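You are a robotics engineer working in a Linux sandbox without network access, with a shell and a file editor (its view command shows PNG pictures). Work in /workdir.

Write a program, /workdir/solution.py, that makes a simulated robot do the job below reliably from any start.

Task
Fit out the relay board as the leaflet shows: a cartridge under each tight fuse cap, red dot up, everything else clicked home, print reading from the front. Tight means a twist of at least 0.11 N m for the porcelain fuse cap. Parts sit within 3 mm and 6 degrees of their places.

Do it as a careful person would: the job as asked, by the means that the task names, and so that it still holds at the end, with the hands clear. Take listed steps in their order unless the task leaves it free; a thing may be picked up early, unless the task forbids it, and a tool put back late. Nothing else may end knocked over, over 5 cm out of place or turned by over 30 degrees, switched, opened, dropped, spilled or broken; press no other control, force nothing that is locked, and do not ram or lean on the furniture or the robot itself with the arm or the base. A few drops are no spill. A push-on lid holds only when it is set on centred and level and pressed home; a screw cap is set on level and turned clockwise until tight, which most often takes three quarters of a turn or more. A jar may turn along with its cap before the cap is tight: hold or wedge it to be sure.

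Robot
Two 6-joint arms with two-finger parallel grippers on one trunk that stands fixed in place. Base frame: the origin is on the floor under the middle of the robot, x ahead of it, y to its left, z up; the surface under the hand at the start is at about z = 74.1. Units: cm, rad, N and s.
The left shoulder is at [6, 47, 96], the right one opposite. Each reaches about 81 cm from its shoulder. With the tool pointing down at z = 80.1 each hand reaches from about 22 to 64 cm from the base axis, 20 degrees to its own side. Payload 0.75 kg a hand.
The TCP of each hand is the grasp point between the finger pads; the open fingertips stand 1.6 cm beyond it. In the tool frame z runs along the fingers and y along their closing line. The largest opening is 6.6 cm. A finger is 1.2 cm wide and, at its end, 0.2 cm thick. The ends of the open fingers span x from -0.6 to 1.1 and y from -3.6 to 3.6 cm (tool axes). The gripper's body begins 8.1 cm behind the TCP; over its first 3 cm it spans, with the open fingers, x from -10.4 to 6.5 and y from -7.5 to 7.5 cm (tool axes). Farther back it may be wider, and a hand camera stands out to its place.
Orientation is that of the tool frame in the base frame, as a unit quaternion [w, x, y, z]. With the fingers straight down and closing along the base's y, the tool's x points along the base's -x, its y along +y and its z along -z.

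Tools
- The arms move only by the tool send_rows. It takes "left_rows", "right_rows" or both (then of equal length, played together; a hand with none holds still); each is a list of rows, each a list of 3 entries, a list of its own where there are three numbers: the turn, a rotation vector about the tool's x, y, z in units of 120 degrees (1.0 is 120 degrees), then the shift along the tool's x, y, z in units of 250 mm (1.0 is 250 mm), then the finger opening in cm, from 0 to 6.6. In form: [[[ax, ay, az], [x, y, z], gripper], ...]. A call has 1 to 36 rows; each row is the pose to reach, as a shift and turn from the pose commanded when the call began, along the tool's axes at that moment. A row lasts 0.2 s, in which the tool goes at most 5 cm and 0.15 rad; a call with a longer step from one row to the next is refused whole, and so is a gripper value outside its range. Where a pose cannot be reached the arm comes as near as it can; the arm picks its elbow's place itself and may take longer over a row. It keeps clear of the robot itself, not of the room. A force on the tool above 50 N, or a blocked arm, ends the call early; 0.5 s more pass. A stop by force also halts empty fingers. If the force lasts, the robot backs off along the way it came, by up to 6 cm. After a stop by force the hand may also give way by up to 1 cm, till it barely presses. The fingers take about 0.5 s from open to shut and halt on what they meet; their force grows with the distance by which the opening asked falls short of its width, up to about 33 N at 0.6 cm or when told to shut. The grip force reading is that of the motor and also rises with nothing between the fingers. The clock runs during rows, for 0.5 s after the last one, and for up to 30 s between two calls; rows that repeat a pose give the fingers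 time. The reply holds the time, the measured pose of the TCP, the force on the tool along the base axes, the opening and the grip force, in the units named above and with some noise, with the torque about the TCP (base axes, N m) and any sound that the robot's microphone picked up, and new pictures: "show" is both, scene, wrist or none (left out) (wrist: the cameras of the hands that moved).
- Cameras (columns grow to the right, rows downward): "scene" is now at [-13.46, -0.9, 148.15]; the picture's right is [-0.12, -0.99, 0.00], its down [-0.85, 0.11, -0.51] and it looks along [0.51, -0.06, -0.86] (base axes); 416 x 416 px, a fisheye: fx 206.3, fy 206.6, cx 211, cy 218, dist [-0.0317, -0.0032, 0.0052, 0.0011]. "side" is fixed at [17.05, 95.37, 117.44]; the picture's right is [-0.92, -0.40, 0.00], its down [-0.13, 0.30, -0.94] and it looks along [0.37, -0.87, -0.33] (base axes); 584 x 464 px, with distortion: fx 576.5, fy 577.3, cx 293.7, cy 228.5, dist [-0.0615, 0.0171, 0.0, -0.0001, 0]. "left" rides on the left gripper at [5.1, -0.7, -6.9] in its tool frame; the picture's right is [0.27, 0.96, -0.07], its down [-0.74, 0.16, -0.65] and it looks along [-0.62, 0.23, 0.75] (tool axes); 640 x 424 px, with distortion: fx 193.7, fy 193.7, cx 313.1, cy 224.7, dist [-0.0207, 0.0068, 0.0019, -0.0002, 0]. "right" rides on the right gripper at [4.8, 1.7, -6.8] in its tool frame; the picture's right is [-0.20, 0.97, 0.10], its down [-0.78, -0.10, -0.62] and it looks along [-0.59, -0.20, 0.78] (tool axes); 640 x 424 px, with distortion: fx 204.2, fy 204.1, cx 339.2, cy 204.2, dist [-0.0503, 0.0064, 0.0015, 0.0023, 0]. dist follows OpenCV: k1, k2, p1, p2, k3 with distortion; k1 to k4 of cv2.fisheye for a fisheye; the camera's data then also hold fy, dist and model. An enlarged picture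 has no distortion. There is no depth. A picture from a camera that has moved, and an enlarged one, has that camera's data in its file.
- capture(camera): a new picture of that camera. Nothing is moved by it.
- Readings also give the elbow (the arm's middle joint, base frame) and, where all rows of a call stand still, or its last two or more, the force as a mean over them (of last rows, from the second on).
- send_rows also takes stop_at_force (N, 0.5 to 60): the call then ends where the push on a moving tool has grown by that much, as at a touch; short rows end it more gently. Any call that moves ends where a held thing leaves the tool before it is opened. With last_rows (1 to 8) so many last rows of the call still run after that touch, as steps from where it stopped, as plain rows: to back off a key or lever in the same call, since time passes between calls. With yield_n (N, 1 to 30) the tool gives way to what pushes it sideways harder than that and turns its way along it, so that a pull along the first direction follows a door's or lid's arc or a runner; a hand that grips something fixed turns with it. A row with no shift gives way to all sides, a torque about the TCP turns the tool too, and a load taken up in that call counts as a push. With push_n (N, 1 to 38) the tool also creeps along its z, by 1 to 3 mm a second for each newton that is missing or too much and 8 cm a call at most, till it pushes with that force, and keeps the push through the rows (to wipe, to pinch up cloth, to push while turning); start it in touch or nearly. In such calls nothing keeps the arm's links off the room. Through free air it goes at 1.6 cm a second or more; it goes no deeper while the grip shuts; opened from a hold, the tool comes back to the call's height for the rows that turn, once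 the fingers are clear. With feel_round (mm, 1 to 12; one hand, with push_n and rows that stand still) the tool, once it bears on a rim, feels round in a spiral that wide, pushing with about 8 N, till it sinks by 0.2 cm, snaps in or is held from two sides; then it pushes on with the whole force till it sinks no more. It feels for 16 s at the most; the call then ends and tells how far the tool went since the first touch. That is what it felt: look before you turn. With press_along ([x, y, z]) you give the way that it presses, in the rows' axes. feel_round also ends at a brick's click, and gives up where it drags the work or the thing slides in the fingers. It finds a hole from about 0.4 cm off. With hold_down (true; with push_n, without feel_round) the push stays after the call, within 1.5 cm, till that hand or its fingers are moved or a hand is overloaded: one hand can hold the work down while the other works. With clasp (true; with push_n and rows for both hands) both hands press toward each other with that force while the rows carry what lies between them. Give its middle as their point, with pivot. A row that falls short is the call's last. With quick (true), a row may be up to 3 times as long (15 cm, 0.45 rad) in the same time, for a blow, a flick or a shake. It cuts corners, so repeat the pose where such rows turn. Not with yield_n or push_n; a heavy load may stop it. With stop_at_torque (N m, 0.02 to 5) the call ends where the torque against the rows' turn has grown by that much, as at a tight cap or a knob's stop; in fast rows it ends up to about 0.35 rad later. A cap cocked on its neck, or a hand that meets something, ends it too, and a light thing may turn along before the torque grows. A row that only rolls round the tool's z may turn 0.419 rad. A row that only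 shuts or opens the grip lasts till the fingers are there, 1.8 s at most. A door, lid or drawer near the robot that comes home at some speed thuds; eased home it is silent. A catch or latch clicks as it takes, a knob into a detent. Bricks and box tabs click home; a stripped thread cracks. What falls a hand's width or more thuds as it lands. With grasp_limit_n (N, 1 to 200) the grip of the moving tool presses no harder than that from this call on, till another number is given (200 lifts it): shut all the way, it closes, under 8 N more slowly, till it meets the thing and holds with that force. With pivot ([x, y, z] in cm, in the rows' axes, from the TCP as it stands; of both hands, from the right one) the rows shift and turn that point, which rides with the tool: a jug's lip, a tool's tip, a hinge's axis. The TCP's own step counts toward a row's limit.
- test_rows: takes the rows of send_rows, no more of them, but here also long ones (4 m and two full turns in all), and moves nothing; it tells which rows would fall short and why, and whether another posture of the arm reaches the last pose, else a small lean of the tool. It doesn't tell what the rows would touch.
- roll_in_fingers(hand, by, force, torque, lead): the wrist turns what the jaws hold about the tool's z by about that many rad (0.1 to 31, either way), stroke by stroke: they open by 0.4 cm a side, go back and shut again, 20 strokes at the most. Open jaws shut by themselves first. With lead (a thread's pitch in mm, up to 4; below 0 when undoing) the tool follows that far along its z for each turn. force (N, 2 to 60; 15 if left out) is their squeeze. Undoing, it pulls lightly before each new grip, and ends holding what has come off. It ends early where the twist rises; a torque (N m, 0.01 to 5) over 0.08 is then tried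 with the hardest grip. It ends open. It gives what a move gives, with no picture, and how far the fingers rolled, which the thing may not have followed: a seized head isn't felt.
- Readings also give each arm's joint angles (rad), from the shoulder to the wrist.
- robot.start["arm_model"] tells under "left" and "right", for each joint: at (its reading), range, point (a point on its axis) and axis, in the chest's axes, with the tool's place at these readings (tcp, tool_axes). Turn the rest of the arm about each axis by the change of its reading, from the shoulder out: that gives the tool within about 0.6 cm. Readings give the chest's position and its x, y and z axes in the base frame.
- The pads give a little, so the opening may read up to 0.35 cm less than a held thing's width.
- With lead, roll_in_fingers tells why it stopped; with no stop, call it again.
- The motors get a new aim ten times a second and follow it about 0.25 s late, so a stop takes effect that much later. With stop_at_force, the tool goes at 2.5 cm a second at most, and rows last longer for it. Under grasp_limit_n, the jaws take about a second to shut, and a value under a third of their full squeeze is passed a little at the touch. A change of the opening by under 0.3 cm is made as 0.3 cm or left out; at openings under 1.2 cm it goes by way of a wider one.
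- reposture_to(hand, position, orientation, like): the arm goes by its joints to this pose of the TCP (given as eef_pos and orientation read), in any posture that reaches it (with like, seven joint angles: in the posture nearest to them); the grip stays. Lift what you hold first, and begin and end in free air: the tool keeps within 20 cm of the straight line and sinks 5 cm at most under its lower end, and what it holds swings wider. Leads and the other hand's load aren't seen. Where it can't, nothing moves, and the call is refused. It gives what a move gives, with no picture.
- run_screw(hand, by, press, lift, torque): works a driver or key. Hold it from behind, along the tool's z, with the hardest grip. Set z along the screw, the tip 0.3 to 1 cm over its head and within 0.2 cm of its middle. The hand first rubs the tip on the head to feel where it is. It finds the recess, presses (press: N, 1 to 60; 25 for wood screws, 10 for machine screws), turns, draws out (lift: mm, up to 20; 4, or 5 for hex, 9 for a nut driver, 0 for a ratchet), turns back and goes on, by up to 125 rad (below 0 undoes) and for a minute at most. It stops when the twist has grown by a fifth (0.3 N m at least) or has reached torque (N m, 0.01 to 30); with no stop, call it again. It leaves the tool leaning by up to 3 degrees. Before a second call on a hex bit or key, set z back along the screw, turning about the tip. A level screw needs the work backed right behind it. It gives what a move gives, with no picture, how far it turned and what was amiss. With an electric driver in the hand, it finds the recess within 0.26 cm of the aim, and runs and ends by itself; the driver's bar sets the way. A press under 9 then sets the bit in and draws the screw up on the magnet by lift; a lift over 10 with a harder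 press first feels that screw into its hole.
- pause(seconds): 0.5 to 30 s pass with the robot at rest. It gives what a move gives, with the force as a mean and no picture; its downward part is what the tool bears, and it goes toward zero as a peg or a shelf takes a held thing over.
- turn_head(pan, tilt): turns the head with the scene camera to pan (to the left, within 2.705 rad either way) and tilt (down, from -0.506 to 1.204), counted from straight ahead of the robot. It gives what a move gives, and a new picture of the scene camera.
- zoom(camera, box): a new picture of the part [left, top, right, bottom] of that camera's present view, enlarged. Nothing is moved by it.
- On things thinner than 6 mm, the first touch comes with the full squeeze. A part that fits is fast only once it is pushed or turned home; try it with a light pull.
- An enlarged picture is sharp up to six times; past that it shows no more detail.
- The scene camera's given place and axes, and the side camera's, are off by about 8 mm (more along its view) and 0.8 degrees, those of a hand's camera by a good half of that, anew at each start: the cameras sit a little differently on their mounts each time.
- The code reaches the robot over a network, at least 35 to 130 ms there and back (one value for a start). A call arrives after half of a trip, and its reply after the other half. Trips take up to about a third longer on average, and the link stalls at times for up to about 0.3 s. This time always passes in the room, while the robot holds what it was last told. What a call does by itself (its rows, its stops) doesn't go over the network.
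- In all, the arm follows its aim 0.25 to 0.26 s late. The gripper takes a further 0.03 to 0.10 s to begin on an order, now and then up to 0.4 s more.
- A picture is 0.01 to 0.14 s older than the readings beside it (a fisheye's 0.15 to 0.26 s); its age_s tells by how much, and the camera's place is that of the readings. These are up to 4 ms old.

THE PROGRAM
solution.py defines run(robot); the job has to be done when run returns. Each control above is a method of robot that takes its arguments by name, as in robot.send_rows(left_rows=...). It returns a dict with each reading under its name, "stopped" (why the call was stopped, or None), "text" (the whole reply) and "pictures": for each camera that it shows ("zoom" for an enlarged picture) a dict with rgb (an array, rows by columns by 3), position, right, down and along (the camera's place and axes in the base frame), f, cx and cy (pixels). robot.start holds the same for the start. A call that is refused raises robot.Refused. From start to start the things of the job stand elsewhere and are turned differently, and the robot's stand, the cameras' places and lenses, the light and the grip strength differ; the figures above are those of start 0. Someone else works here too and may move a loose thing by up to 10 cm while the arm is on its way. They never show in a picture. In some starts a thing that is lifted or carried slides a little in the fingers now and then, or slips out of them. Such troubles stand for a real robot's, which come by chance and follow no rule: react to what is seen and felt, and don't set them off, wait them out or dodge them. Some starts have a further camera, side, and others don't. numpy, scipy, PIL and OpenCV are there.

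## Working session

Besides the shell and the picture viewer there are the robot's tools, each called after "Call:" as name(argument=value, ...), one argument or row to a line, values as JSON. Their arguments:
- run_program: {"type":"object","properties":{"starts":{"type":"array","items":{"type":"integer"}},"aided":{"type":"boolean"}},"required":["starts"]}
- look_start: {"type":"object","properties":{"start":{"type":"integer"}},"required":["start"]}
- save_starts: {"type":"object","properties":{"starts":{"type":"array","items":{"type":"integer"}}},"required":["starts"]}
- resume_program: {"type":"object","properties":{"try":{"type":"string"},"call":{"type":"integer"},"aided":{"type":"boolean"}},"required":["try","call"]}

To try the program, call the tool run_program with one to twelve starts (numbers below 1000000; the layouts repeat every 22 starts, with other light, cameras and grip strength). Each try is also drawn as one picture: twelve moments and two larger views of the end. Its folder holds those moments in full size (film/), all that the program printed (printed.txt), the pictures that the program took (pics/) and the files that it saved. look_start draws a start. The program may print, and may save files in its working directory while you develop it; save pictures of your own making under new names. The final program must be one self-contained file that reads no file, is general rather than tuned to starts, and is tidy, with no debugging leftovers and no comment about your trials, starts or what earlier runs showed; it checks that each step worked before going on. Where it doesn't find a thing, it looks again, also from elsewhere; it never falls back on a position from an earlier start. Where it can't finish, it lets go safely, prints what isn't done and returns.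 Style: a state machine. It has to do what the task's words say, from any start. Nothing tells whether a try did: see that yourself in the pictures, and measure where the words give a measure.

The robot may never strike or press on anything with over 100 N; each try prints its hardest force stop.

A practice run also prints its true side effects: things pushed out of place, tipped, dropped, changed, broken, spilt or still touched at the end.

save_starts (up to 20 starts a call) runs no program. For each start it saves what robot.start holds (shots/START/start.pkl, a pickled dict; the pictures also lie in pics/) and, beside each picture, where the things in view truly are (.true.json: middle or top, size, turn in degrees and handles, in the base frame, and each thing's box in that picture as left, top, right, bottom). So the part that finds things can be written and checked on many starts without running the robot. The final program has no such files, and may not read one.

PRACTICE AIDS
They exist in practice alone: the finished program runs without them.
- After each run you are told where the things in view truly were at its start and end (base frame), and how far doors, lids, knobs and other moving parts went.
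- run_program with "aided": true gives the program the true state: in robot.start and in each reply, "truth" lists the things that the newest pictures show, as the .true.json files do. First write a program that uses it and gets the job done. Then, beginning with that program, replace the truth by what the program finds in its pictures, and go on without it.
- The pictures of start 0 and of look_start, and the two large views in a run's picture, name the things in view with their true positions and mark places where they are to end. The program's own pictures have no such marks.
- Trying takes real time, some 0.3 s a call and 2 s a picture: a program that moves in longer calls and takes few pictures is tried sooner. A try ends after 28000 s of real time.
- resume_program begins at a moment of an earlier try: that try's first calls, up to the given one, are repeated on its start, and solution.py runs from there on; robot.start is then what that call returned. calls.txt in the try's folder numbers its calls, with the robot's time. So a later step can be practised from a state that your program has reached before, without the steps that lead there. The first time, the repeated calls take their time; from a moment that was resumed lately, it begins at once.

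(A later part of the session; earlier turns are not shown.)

View /workdir/tmp/m.png

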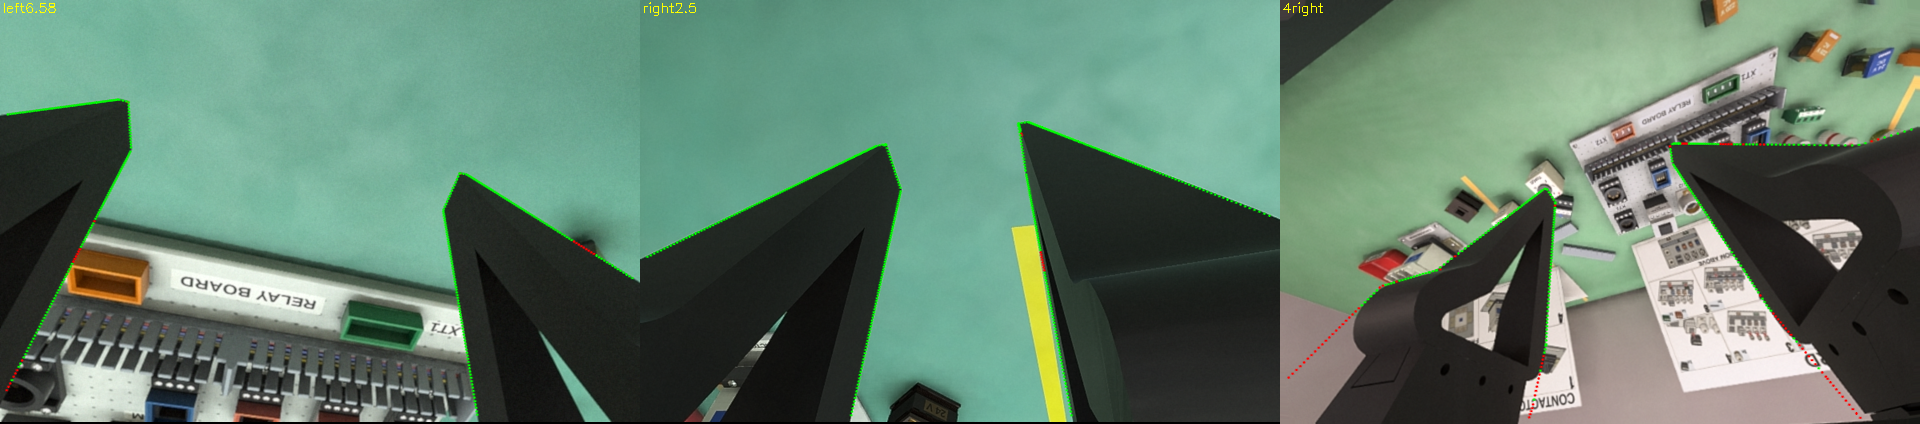

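```bash
cd /workdir
python3 - <<'E'
s=open('src/c_models.py').read()
a=s.index("    levels = [");b=s.index("    shape.loft([rect(front")
s=s[:a]+'''    levels = [(-8.1, -2.0, 1.9, 0.9, 2.7), (-5.9, -2.5, 2.3, 0.78, 2.7), (-4.9, -2.5, 2.7, 0.65, 2.6),
              (-3.64, -2.036, 1.862, 0.515, 2.51), (1.6, -0.168, 0.833, -0.004, 0.169)]
'''+s[b:]
open('src/c_models.py','w').write(s)
s=open('src/d_vision.py').read()
s=s.replace('''picture["f"], (picture["cx"], picture["cy"])''','''picture["f"], lens_matrix(picture)[:2, 2]''').replace("np.array(centre) - PIXEL_ORIGIN","centre").replace("PIXEL_ORIGIN = 0.5\n\n\n","")
s=s.replace('''    return np.array([[picture["f"], 0, picture["cx"]], [0, picture.get("fy", picture["f"]), picture["cy"]], [0, 0, 1]])''','''    return np.array([[picture["f"], 0, picture["cx"] - 0.5],
                     [0, picture.get("fy", picture["f"]), picture["cy"] - 0.5], [0, 0, 1]])''')
open('src/d_vision.py','w').write(s)
E
cat >> dev/lib.py <<'E'
AB={'auxiliary contact block':'aux','blue plug-in relay':'B','orange plug-in relay':'O','duct cover':'duct','fuse cartridge':'ca','green terminal block':'gT','orange terminal block':'oT','plug-in timer':'T','porcelain fuse cap':'cap'}
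def truth0(s):
    th={}
    for f in glob.glob(f'/workdir/shots/{s}/pics/*.true.json'):
        for t in json.load(open(f))['things']: th[(t['name'],tuple(t['centre']))]=t
    return list(th.values())
E
cat > tmp/s1.py <<'E'
import sys;sys.path.insert(0,'dev')
from lib import *
S=module('d');from S import *
EX=dict(ca='cartridge_shape()',cap='cap_shape()',B='relay_shape(BLUE)',O='relay_shape(ORANGE)',T='timer_shape()',aux='contact_block_shape()',gT='terminal_shape(4,GREEN)',oT='terminal_shape(3,ORANGE)',duct='cover_shape()')
NUM=dict(ca=3,cap=3,B=2,O=2,T=2,aux=1,gT=1,oT=1,duct=2)
board=board_shape().finish()
for s in map(int,sys.argv[1:]):
    vs=[v for g in groups(f'005_start{s}',S) for v in g if 'zoom' in v.name][1:]
    tr=truth0(s);st=[t['size'][0]/14.25 for t in tr if 'duct' in t['name']][0];zt=tr[0]['foot_top_z'][0]
    t=time.time();v=vs[2]
    P=pose((51,5,75.3),(0,0,-np.pi/2));c=v.camera[:3,3]
    sc,P=max((locate(v,board,shift(*(P[:3,3]-c)*k)@P,15,np.arange(-12,13,4)*DEG,density=2)[0] for k in (-.06,0,.06)),key=lambda a:a[0])
    D=spread(4,(1,1,5));Q=match_patches(v,board,P,P,D,(),14,12);Q,s2=fit_edges(vs,board,Q,P,D,reaches=(4,2))
    e=to_vector(Q@turn(z=-yaw_of(Q)))[3:]/DEG
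    cb=inv(Q)@v.camera;se=(c[2]-zt)/(cb[2,3]+1.2)
    cb[:3,3]*=st;B=pose((0,0,zt+1.2*st),(0,0,yaw_of(Q)));B[:2,3]=c[:2]-(B@cb)[:2,3]
    print('==',s,'%.2f %.2f'%(sc,s2),B[:3,3],round(yaw_of(Q)/DEG,1),e,'scale %.3f %.3f'%(st,se),'%.1fs'%(time.time()-t))
    for v in vs: v.camera=B@cb
    sh={k:eval(e).finish(st) for k,e in EX.items()};bs=board_shape().finish(st)
    def best(p): return min(vs,key=lambda v:abs(v.pixels(p)-v.size/2).max())
    t=time.time()
    for k,shape in sh.items():
        cand=[];rnd=k in('ca','cap')
        for x in np.arange(29,75,14):
            for y in np.arange(-33,53,14):
                p=(x,y,zt)
                if (abs(apply(inv(B),p))[:2]<(9,5.5)).all(): continue
                cand+=locate(best(p),shape,pose(p),10,[0] if rnd else np.arange(0,180,15 if k=='duct' else 45)*DEG-np.pi,density=2 if k=='duct' else 4,most=3)
        cand=[c for c in sorted(cand,key=lambda c:-c[0]) if (abs((inv(B)@c[1])[:2,3])>np.array([16,12.5])*st).any()];keep=[]
        for c in cand:
            if all(norm(c[1][:3,3]-d[1][:3,3])>2.5 for d in keep): keep.append(c)
        res=[]
        for c0,P in keep[:NUM[k]+5]:
            v=best(P[:3,3]);sc,P=locate(v,shape,P,2,[0] if rnd else np.arange(-10,11,5)*DEG if k=='duct' else np.arange(0,360,20)*DEG,density=4 if k=='duct' else 9)[0]
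            P,s2=fit_edges([v],shape,P,P,spread((.5,.5,.01),(.1,.1,10)),reaches=(4,2))
            sc=locate(v,shape,P,.3,[0],density=9)[0][0]
            tt=min((t for t in tr if AB[t['name']]==k),key=lambda t:norm(t['centre'][:2]-P[:2,3]));d=norm(tt['centre'][:2]-P[:2,3])
            res.append((sc,c0,s2,d,0 if rnd else wrap(yaw_of(P)-tt['yaw']*DEG)/DEG,P))
        res.sort(key=lambda r:-r[0])
        print('  ',k,' | '.join('%.2f %.2f %.2f '%r[:3]+('ok %d'%r[4] if r[3]<3.5 else '(%d,%d)'%tuple(r[5][:2,3])) for r in res[:NUM[k]+2]))
    print('   %.1fs'%(time.time()-t))
E
python3 tmp/s1.py 0 1 2 > tmp/o1 & python3 tmp/s1.py 5 8 10 > tmp/o2; wait; cat tmp/o1 tmp/o2
```

```text
== 0 0.87 0.63 [51.67  7.22 75.3 ] -89.3 [-0.18  0.1  -0.  ] scale 1.004 1.008 1.4s
   ca 0.90 0.84 0.82 ok 0 | 0.89 0.76 0.84 ok 0 | 0.88 0.83 0.85 ok 0 | 0.47 0.46 0.34 (36,-10) | 0.47 0.62 0.34 (33,24)
   cap 0.90 0.87 0.81 ok 0 | 0.89 0.87 0.78 ok 0 | 0.79 0.70 0.75 ok 0 | 0.51 0.63 0.22 (34,24) | 0.51 0.49 0.21 (39,36)
   B 0.80 0.73 0.83 ok -1 | 0.78 0.69 0.82 ok -1 | 0.61 0.61 0.35 (61,48) | 0.58 0.58 0.18 (52,50)
   O 0.87 0.82 0.84 ok 0 | 0.86 0.84 0.84 ok 0 | 0.68 0.75 0.25 (50,49) | 0.66 0.68 0.20 (59,47)
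   T 0.83 0.75 0.81 ok 0 | 0.82 0.64 0.79 ok 0 | 0.51 0.48 0.23 (69,-6) | 0.51 0.50 0.27 (44,-14)
   aux 0.83 0.79 0.72 ok 0 | 0.63 0.58 0.28 (53,-40) | 0.61 0.65 0.19 (39,36)
   gT 0.64 0.57 0.39 (45,-14) | 0.64 0.60 0.41 (45,-14) | 0.62 0.51 0.15 (60,35)
   oT 0.90 0.83 0.88 ok 0 | 0.72 0.68 0.27 (48,53) | 0.69 0.62 0.33 (43,53)
   duct 0.92 0.84 0.96 (64,-16) | 0.87 0.74 0.95 ok 0 | 0.80 0.64 0.72 (64,-19) | 0.74 0.61 0.37 (72,56)
   22.5s
== 1 0.78 0.60 [51.78 10.22 75.26] -84.9 [-0.54  0.54 -0.  ] scale 1.053 1.056 1.5s
   ca 0.90 0.76 0.77 ok 0 | 0.89 0.84 0.78 ok 0 | 0.66 0.52 0.71 ok 0 | 0.45 0.48 0.27 (38,32) | 0.42 0.45 0.26 (42,-22)
   cap 0.91 0.88 0.80 ok 0 | 0.90 0.89 0.81 ok 0 | 0.90 0.88 0.86 ok 0 | 0.47 0.50 0.19 (72,-7) | 0.46 0.51 0.17 (62,-8)
   B 0.79 0.68 0.76 ok 0 | 0.75 0.65 0.77 ok 0 | 0.64 0.60 0.21 (60,56) | 0.61 0.58 0.13 (58,58)
   O 0.90 0.82 0.81 ok 0 | 0.90 0.85 0.86 ok 0 | 0.71 0.73 0.25 (49,56) | 0.67 0.72 0.24 (43,54)
   T 0.89 0.82 0.75 ok 0 | 0.89 0.76 0.76 ok 0 | 0.55 0.54 0.33 (72,-4) | 0.54 0.52 0.35 (70,15)
   aux 0.83 0.73 0.58 ok 1 | 0.60 0.56 0.16 (35,33) | 0.59 0.52 0.16 (43,-21)
   gT 0.68 0.56 0.36 (37,45) | 0.63 0.62 0.18 (59,36) | 0.63 0.59 0.26 (71,-9)
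   oT 0.88 0.77 0.90 ok 0 | 0.62 0.59 0.23 (44,55) | 0.49 0.54 0.13 (50,57)
   duct 0.93 0.86 0.70 (65,-14) | 0.88 0.73 0.86 ok 0 | 0.88 0.60 0.77 ok 0 | 0.71 0.63 0.50 (65,-11)
   23.5s
== 2 0.83 0.65 [50.94 10.04 74.42] -86.5 [-0.25  0.15 -0.  ] scale 0.933 0.952 1.4s
   ca 0.87 0.72 0.88 ok 0 | 0.87 0.78 0.76 ok 0 | 0.84 0.73 0.78 ok 0 | 0.50 0.54 0.38 (33,-7) | 0.47 0.51 0.44 (36,-24)
   cap 0.89 0.88 0.86 ok 0 | 0.87 0.81 0.85 ok 0 | 0.84 0.75 0.76 ok 0 | 0.46 0.48 0.34 (36,-25) | 0.43 0.47 0.30 (33,-8)
   B 0.80 0.72 0.86 ok 1 | 0.79 0.73 0.92 ok 0 | 0.57 0.52 0.22 (55,48) | 0.49 0.50 0.22 (55,59)
   O 0.93 0.90 0.78 ok 1 | 0.73 0.69 0.67 ok 1 | 0.64 0.62 0.29 (43,54) | 0.63 0.73 0.48 (43,41)
   T 0.89 0.76 0.90 ok 0 | 0.87 0.74 0.89 ok 0 | 0.55 0.53 0.19 (68,13) | 0.55 0.52 0.20 (68,13)
   aux 0.71 0.68 0.73 ok 0 | 0.65 0.55 0.26 (34,-8) | 0.59 0.55 0.19 (38,40)
   gT 0.86 0.71 0.49 ok -178 | 0.65 0.63 0.41 (41,-13) | 0.64 0.61 0.21 (62,29)
   oT 0.85 0.82 0.84 ok 0 | 0.66 0.56 0.21 (40,55) | 0.64 0.56 0.27 (44,55)
   duct 0.92 0.79 0.96 (69,-16) | 0.79 0.59 0.58 ok 0 | 0.79 0.53 0.71 (69,-14) | 0.67 0.51 0.36 (68,15)
   21.8s
== 5 0.80 0.61 [50.28  6.04 74.43] -88.2 [0.45 0.1  0.  ] scale 1.025 1.027 1.4s
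   ca 0.91 0.87 0.89 ok 0 | 0.91 0.85 0.87 ok 0 | 0.73 0.65 0.87 ok 0 | 0.51 0.55 0.22 (27,-1) | 0.50 0.53 0.29 (27,-4)
   cap 0.91 0.89 0.83 ok 0 | 0.88 0.82 0.85 ok 0 | 0.85 0.81 0.81 ok 0 | 0.51 0.53 0.27 (37,2) | 0.49 0.51 0.18 (69,48)
   B 0.81 0.80 0.73 ok 1 | 0.81 0.76 0.84 ok 0 | 0.68 0.61 0.28 (60,53) | 0.61 0.61 0.08 (56,61)
   O 0.91 0.85 0.69 ok 1 | 0.89 0.87 0.75 ok 0 | 0.75 0.75 0.28 (57,47) | 0.68 0.67 0.39 (48,45)
   T 0.88 0.71 0.84 ok 0 | 0.86 0.82 0.78 ok 0 | 0.56 0.50 0.24 (68,7) | 0.56 0.53 0.21 (68,7)
   aux 0.62 0.54 0.12 (28,-1) | 0.60 0.57 0.15 (62,40) | 0.59 0.58 0.10 (62,26)
   gT 0.82 0.74 0.79 ok 1 | 0.74 0.68 0.15 (41,46) | 0.69 0.61 0.24 (68,-14)
   oT 0.83 0.76 0.76 ok 0 | 0.57 0.53 0.30 (40,51) | 0.46 0.55 0.11 (59,48)
   duct 0.96 0.84 1.00 ok 0 | 0.93 0.71 0.95 (63,-26) | 0.87 0.61 0.82 ok 0 | 0.83 0.62 0.75 (63,-24)
   22.7s
== 8 0.86 0.61 [50.89  0.38 74.79] -93.5 [-0.25  1.53  0.  ] scale 0.989 1.003 1.4s
   ca 0.85 0.77 0.83 ok 0 | 0.70 0.53 0.72 ok 0 | 0.65 0.58 0.64 ok 0 | 0.52 0.67 0.29 (30,14) | 0.48 0.50 0.28 (31,-8)
   cap 0.89 0.86 0.80 ok 0 | 0.88 0.87 0.83 ok 0 | 0.77 0.70 0.75 ok 0 | 0.49 0.59 0.12 (31,15) | 0.46 0.46 0.19 (79,-5)
   B 0.80 0.76 0.81 ok 0 | 0.74 0.68 0.74 ok -2 | 0.62 0.57 0.27 (62,39) | 0.57 0.55 0.25 (68,52)
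   O 0.91 0.88 0.69 ok 0 | 0.91 0.81 0.82 ok -1 | 0.71 0.75 0.36 (44,45) | 0.70 0.75 0.28 (48,45)
   T 0.88 0.81 0.88 ok 0 | 0.86 0.77 0.85 ok 0 | 0.56 0.56 0.34 (46,-18) | 0.54 0.52 0.15 (71,4)
   aux 0.86 0.80 0.65 ok 0 | 0.63 0.58 0.24 (36,25) | 0.63 0.56 0.31 (31,-9)
   gT 0.66 0.54 0.41 (46,-18) | 0.63 0.54 0.20 (60,24) | 0.63 0.57 0.27 (78,-2)
   oT 0.87 0.54 0.86 ok 0 | 0.62 0.60 0.26 (50,46) | 0.60 0.56 0.20 (45,47)
   duct 0.94 0.80 0.98 (65,-24) | 0.90 0.73 0.76 ok 0 | 0.77 0.52 0.75 (65,-23) | 0.76 0.59 0.71 (66,-26)
   22.5s
== 10 0.85 0.61 [50.    3.88 75.9 ] -89.9 [-0.17 -0.51  0.  ] scale 0.919 0.956 1.3s
   ca 0.84 0.72 0.64 ok 0 | 0.83 0.77 0.75 ok 0 | 0.83 0.69 0.64 ok 0 | 0.50 0.49 0.31 (31,-10) | 0.46 0.45 0.21 (36,55)
   cap 0.88 0.86 0.85 ok 0 | 0.86 0.78 0.78 ok 0 | 0.84 0.77 0.79 ok 0 | 0.51 0.51 0.19 (38,14) | 0.50 0.54 0.21 (38,1)
   B 0.80 0.74 0.75 ok 1 | 0.70 0.64 0.69 ok 0 | 0.57 0.54 0.29 (58,53) | 0.55 0.56 0.07 (58,59)
   O 0.90 0.82 0.95 ok 0 | 0.89 0.83 0.75 ok 1 | 0.66 0.69 0.20 (45,49) | 0.66 0.71 0.31 (40,48)
   T 0.85 0.82 0.83 ok 1 | 0.85 0.71 0.85 ok 0 | 0.54 0.54 0.21 (69,5) | 0.54 0.51 0.22 (69,6)
   aux 0.84 0.78 0.75 ok 0 | 0.63 0.63 0.19 (62,32) | 0.62 0.55 0.27 (37,2)
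   gT 0.86 0.78 0.49 ok -178 | 0.62 0.58 0.08 (74,43) | 0.62 0.60 0.12 (64,22)
   oT 0.86 0.68 0.88 ok 0 | 0.65 0.58 0.20 (46,49) | 0.62 0.56 0.26 (42,50)
   duct 0.93 0.79 0.96 (63,-22) | 0.88 0.76 0.60 ok 0 | 0.80 0.66 0.71 (63,-23) | 0.79 0.60 0.77 (62,-21)
   21.9s
```

```bash
cd /workdir && ls . src dev tmp runs | head -150 && wc -l src/* dev/*
```

```text
.:
dev
pics
runs
shots
solution.py
src
start0
tmp

dev:
base0.py
bundle.py
lib.py
util.py

runs:
002_start0
004_start0
005_start0
005_start1
005_start10
005_start2
005_start3
005_start4
005_start5
005_start6
005_start7
005_start8
005_start9
006_start0
007_start0

src:
a_geometry.py
b_shapes.py
c_models.py
d_vision.py

tmp:
_S.py
a.py
all0.pkl
all1.pkl
b1.py
b2.py
b3.py
b4.py
b5.py
bposes.pkl
bposes2.pkl
bposes3.pkl
c_models0.py
f1.py
f2.py
fing.pkl
m.png
mont.py
o1
o2
ov.py
s1.py
   71 src/a_geometry.py
   62 src/b_shapes.py
  154 src/c_models.py
  304 src/d_vision.py
   35 dev/base0.py
   66 dev/bundle.py
   63 dev/lib.py
   24 dev/util.py
  779 total
```

```bash
cd /workdir && cat src/a_geometry.py src/b_shapes.py src/c_models.py
```

```text
import functools
import itertools

import cv2
import numpy as np
from scipy.spatial.transform import Rotation

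cv2.setNumThreads(1)


# --------------------------------------------------------------------------- geometry
# Poses are 4 x 4 matrices, lengths are in cm and angles in rad.

DEG = np.pi / 180
inv = np.linalg.inv
norm = np.linalg.norm


def pose(shift=(0, 0, 0), turn=(0, 0, 0)):
    """The pose with this origin and rotation vector."""
    result = np.eye(4)
    result[:3, :3] = cv2.Rodrigues(np.array(turn, float))[0]
    result[:3, 3] = shift
    return result


def shift(x=0.0, y=0.0, z=0.0):
    return pose((x, y, z))


def turn(x=0.0, y=0.0, z=0.0):
    return pose(turn=(x, y, z))


def to_vector(matrix):
    """A pose as six numbers: origin, then rotation vector."""
    return np.r_[matrix[:3, 3], Rotation.from_matrix(matrix[:3, :3]).as_rotvec()]


def from_vector(vector):
    return pose(vector[:3], vector[3:])


def apply(matrix, points):
    return np.asarray(points, float) @ matrix[:3, :3].T + matrix[:3, 3]


def unit(vectors):
    return vectors / np.maximum(norm(vectors, axis=-1, keepdims=True), 1e-9)


def wrap(angle):
    return (angle + np.pi) % (2 * np.pi) - np.pi


def yaw_of(matrix):
    return np.arctan2(matrix[1, 0] - matrix[0, 1], matrix[0, 0] + matrix[1, 1])


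def lean_of(matrix):
    return np.arccos(np.clip(matrix[2, 2], -1, 1))


def spread(shifts, turns, about=np.eye(4)):
    """Covariance of a pose that is uncertain by these cm and degrees along the axes of `about`."""
    axes, origin = about[:3, :3], about[:3, 3]
    carry = np.zeros((6, 6))
    carry[:3, :3] = carry[3:, 3:] = axes
    carry[:3, 3:] = np.cross(origin, axes.T).T
    sigma = np.r_[np.broadcast_to(shifts, 3), np.broadcast_to(turns, 3) * DEG]
    return carry @ np.diag(sigma ** 2) @ carry.T


# --------------------------------------------------------------------------- shapes

def rect(width, depth, z):
    return np.array([[-1, -1, 0], [1, -1, 0], [1, 1, 0], [-1, 1, 0]]) * [width / 2, depth / 2, 0] + [0, 0, z]


def disc(radius, z, corners=24):
    angle = np.arange(corners) * 2 * np.pi / corners
    radius = radius / (1 - (np.pi / corners) ** 2 / 3)
    return np.c_[radius * np.cos(angle), radius * np.sin(angle), np.full(corners, z)]


class Shape:
    """A thing's looks: flat coloured faces and the edges between them."""

    def __init__(self):
        self.points, self.faces, self.colours = [], [], []

    def loft(self, rings, colours, at=(0, 0)):
        """Skins a stack of rings and closes the last one; `at` is an x, y offset or a pose."""
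        place = at if np.ndim(at) == 2 else shift(*at)
        colours = np.broadcast_to(colours, (len(rings), 3))
        first, count = len(self.points), len(rings[0])
        self.points += list(apply(place, np.concatenate(rings)))
        for level, colour in enumerate(colours[:-1]):
            low = first + level * count
            for i in range(count):
                j = (i + 1) % count
                self.faces.append([low + i, low + j, low + count + j, low + count + i])
                self.colours.append(colour)
        self.faces.append(list(range(len(self.points) - count, len(self.points))))
        self.colours.append(colours[-1])

    def box(self, width, depth, low, high, colour, at=(0, 0), bevel=0.0):
        rings = [rect(width, depth, low), rect(width, depth, high - bevel)]
        if bevel:
            rings.append(rect(width - 2 * bevel, depth - 2 * bevel, high))
        self.loft(rings, colour, at)

    def finish(self, scale=1.0):
        self.points = np.array(self.points) * scale
        self.low, self.high = self.points.min(0), self.points.max(0)
        self.middle = np.array([0, 0, (self.low[2] + self.high[2]) / 2])
        self.radius = norm(self.points - self.middle, axis=1).max()
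        self.colours = np.array(self.colours, np.float32)
        self.anchors = np.array([face[0] for face in self.faces])
        a, b, c = (self.points[[face[k * len(face) // 3] for face in self.faces]] for k in range(3))
        self.normals = unit(np.cross(b - a, c - a))
        sides = {}
        for index, face in enumerate(self.faces):
            for edge in zip(face, face[1:] + face[:1]):
                sides.setdefault(tuple(sorted(edge)), []).append(index)
        self.edges = np.array(list(sides))
        self.sides = np.array([(pair[0], pair[-1]) for pair in sides.values()])
        left, right = self.sides.T
        self.marked = ((left == right) | ((self.normals[left] * self.normals[right]).sum(1) < 0.85)
                       | (self.colours[left] != self.colours[right]).any(1))
        self.corners = np.concatenate(self.faces)
        self.starts = np.cumsum([0] + [len(face) for face in self.faces[:-1]])
        return self


# --------------------------------------------------------------------------- the kit, at its nominal size
# Every thing has x to the right, y away from the reader and z up.

MAT = (105, 175, 150)
WHITE, PORCELAIN, PLATE, CREAM = (240, 240, 235), (235, 235, 222), (200, 205, 202), (225, 222, 195)
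BLACK, SLATE, GREY, STEEL = (58, 60, 60), (88, 92, 98), (165, 175, 188), (200, 205, 205)
BLUE, NAVY, RED, BRASS = (62, 92, 190), (55, 100, 165), (200, 65, 75), (200, 170, 50)
ORANGE, RUST, GREEN, AMBER = (235, 140, 55), (215, 115, 75), (55, 140, 80), (150, 190, 90)

PLATE_HEIGHT = _(1.2)
PLATE_SIZE = (32.0, 25.0)
FUSE_SEATS = [(-13.0 + 6.0 * i, 8.0) for i in range(3)]
RELAY_SEATS = [(-13.0 + 5.4 * i, -0.5) for i in range(4)]
TIMER_SEATS = [(12.5, 8.0), (12.5, -0.5)]
CONTACTOR_SEAT = (5.5, 8.0)
TERMINAL_SEATS = [(-8.0, -10.6), (7.0, -10.6)]
DUCT_Y, DUCT_LENGTH = -6.5, 15.0


def add_screws(shape, at, pitch, y, z, radius, colour=STEEL):
    for i, side in itertools.product(range(4), (-1, 1)):
        shape.loft([disc(radius, z, 8)], colour, (at[0] + (i - 1.5) * pitch, at[1] + side * y))


def add_collar(shape, at, width, depth, low, high, rim, wall, floor, colour):
    """A socket's rectangular collar with its lead-in."""
    inner = width - 2 * wall, depth - 2 * wall
    shape.loft([rect(width, depth, low), rect(width, depth, high), rect(width - 2 * rim, depth - 2 * rim, high),
                rect(*inner, high - 0.4), rect(*inner, low + 0.05)], [colour] * 4 + [floor], at)


def board_shape():
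    shape = Shape()
    shape.box(_(32.007), _(24.974), -PLATE_HEIGHT, _(-0.183), PLATE)
    for x, y in FUSE_SEATS:
        neck, bore, top = _(1.911), _(1.389), _(3.62)
        shape.box(4.0, 5.6, -0.1, 0.75, (215, 215, 200), (x, y), 0.15)
        shape.loft([disc(neck, 0.6), disc(neck, top - 0.12), disc(neck - 0.12, top), disc(bore, _(3.445)),
                    disc(bore, _(2.255)), disc(bore - 0.2, 1.0)],
                   [WHITE, WHITE, WHITE, BRASS, PLATE, (130, 130, 120)], (x, y))
        for side in (-1, 1):
            shape.box(_(1.313), _(0.786), _(0.83), _(1.397), BRASS, (x, y + side * _(2.401)))
    shape.box(_(4.408), _(6.871), -0.1, 3.1, BLACK, CONTACTOR_SEAT)
    shape.box(_(4.516), _(7.012), _(3.136), _(4.998), PORCELAIN, CONTACTOR_SEAT, 0.15)
    add_screws(shape, CONTACTOR_SEAT, _(1.065), _(2.795), _(5.036), _(0.372), (170, 170, 165))
    shape.box(4.4, 4.0, 4.9, 6.2, PORCELAIN, CONTACTOR_SEAT, 0.15)
    shape.loft([rect(_(2.378), _(2.6), _(6.198)), rect(_(2.388), _(2.597), _(6.687)), rect(_(2.057), _(2.23), _(6.872))],
               (75, 78, 80), CONTACTOR_SEAT)
    for (x, y), colour in zip(RELAY_SEATS, (NAVY, RUST, RUST, NAVY)):
        deck = _(1.573)
        shape.box(_(2.809), _(5.627), -0.1, deck, BLACK, (x, y))
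        add_screws(shape, (x, y), _(0.716), _(2.475), _(1.571), _(0.159), (170, 170, 170))
        add_collar(shape, (x, y), _(2.904), _(3.509), deck, _(2.505), _(0.16), _(0.367), BLACK, colour)
    for x, y in TIMER_SEATS:
        deck, strip, ring, bore, top = _(0.763), _(1.512), _(1.897), _(1.41), _(2.091)
        shape.box(_(4.167), _(5.295), -0.1, deck, BLACK, (x, y))
        for side in (-1, 1):
            shape.box(_(4.162), _(0.632), deck, strip, BLACK, (x, y + side * _(2.325)))
        add_screws(shape, (x, y), _(0.996), _(2.418), _(1.525), _(0.242), (170, 170, 170))
        shape.loft([disc(ring, deck), disc(ring, top), disc(bore, top), disc(bore - 0.15, deck + 0.02)],
                   [BLACK, (78, 80, 80), BLACK, (40, 40, 40)], (x, y))
    for i in (-1, 0, 1):
        width, depth = _(0.578), _(2.462)
        shape.loft([rect(width, depth, -0.1), rect(width, depth, _(3.033)), rect(_(0.211), depth, _(3.396))], GREY,
                   (i * DUCT_LENGTH, DUCT_Y))
    shape.box(2 * DUCT_LENGTH, 2.2, 0, 0.6, (70, 70, 80), (0, DUCT_Y))
    for side in (-1, 1):
        y, wall, sill = DUCT_Y + side * _(1.106), _(0.125), _(0.817)
        shape.box(2 * DUCT_LENGTH, wall, -0.1, sill, GREY, (0, y))
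        for x in np.arange(0.5 - DUCT_LENGTH, DUCT_LENGTH):
            shape.box(_(0.729), wall, sill, _(2.761), GREY, (x, y))
    for seat, width, colour in zip(TERMINAL_SEATS, (_(4.534), _(3.502)), (GREEN, ORANGE)):
        add_collar(shape, seat, width, _(1.994), 0, _(1.385), _(0.15), _(0.349), np.multiply(colour, 0.7), colour)
    return shape


def cartridge_shape():
    shape = Shape()
    radius, top = _(1.053), _(5.008)
    shape.loft([disc(radius, z) for z in (_(-0.041), _(0.787), _(2.215), _(2.809), _(4.302), top - 0.1)]
               + [disc(radius - _(0.092), top), disc(_(0.366), top)],
               [(190, 235, 205), (285, 285, 270), (225, 70, 85), (285, 285, 270), (190, 235, 205), STEEL, WHITE, RED])
    return shape


def cap_shape():
    shape = Shape()
    thread, body, skirt, top = _(1.335), _(1.68), _(1.54), _(4.134)
    shape.loft([disc(thread, _(0.066)), disc(thread, skirt), disc(body, skirt), disc(body, _(3.421)),
                disc(_(1.567), top - 0.25), disc(1.2, top), disc(_(0.654), top), disc(_(0.471), top)],
               [BRASS, WHITE, WHITE, WHITE, WHITE, WHITE, BRASS, (85, 70, 60)])
    return shape


def relay_shape(colour):
    shape = Shape()
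    width, depth, base, lid, top = _(2.091), _(2.69), _(1.074), _(3.565), _(4.096)
    shape.box(_(2.076), _(2.674), _(0.671), base, BLACK)
    shape.box(width, depth, lid, top, colour, bevel=0.06)
    shape.loft([rect(width, depth, base), rect(width, depth, lid)], AMBER)
    shape.loft([rect(_(1.211), _(0.25), top + 0.01)], WHITE, (0, _(-0.987)))
    return shape


def timer_shape():
    shape = Shape()
    depth, base, top, dial = _(4.958), _(1.902), _(6.108), _(1.14)
    shape.box(_(3.963), _(4.963), _(1.213), base, BLACK)
    shape.box(_(3.961), depth, base, top, CREAM, bevel=0.08)
    shape.loft([disc(dial, top), disc(dial, _(6.688))], SLATE, (0, _(0.2)))
    shape.loft([disc(_(0.186), top + 0.01, 8)], RED, (_(-1.436), _(2.054)))
    return shape


def contact_block_shape():
    shape = Shape()
    deck, top = _(2.432), _(3.608)
    shape.box(_(4.369), _(4.498), _(0.125), deck, SLATE, bevel=0.08)
    shape.box(_(4.382), _(1.926), deck, top, SLATE, bevel=0.08)
    add_screws(shape, (0, 0), _(1.09), _(1.81), deck + _(-0.014), _(0.235))
    shape.loft([rect(_(4.004), _(0.906), top + 0.01)], WHITE, (0, _(-0.431)))
    shape.loft([rect(_(0.781), _(0.487), top + _(0.061))], (100, 135, 220), (0, _(0.573)))
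    return shape


def terminal_shape(poles, colour):
    shape = Shape()
    length, waist, top = poles * _(1.005), _(1.066), _(3.001)
    shape.box(length - _(0.189), _(1.304), _(0.095), waist, colour)
    shape.box(length + _(0.023), _(1.775), waist, top, colour, bevel=0.06)
    shape.loft([rect(length - _(0.255), _(0.614), top + 0.01)], WHITE, (0, _(-0.508)))
    for i in range(poles):
        x = (i - (poles - 1) / 2) * _(1.015)
        shape.loft([rect(_(0.557), _(0.558), top + 0.01)], BLACK, (x, _(0.34)))
        shape.loft([disc(_(0.317), 0, 8)], STEEL, pose((x, _(-0.994), _(2.107)), (np.pi / 2, 0, 0)))
    return shape


def cover_shape():
    shape = Shape()
    shape.box(_(14.166), _(3.085), _(-0.016), _(1.131), GREY)
    return shape


def finger_shape(side):
    """One finger in the tool's axes, the gripper being shut."""
    shape = Shape()
    levels = [(-8.1, -2.0, 1.9, 0.9, 2.7), (-5.9, -2.5, 2.3, 0.78, 2.7), (-4.9, -2.5, 2.7, 0.65, 2.6),
              (-3.64, -2.036, 1.862, 0.515, 2.51), (1.6, -0.168, 0.833, -0.004, 0.169)]
    shape.loft([rect(front - back, outer - inner, z) + [(back + front) / 2, side * (inner + outer) / 2, 0]
                for z, back, front, inner, outer in levels], (50, 52, 50))
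    return shape
```

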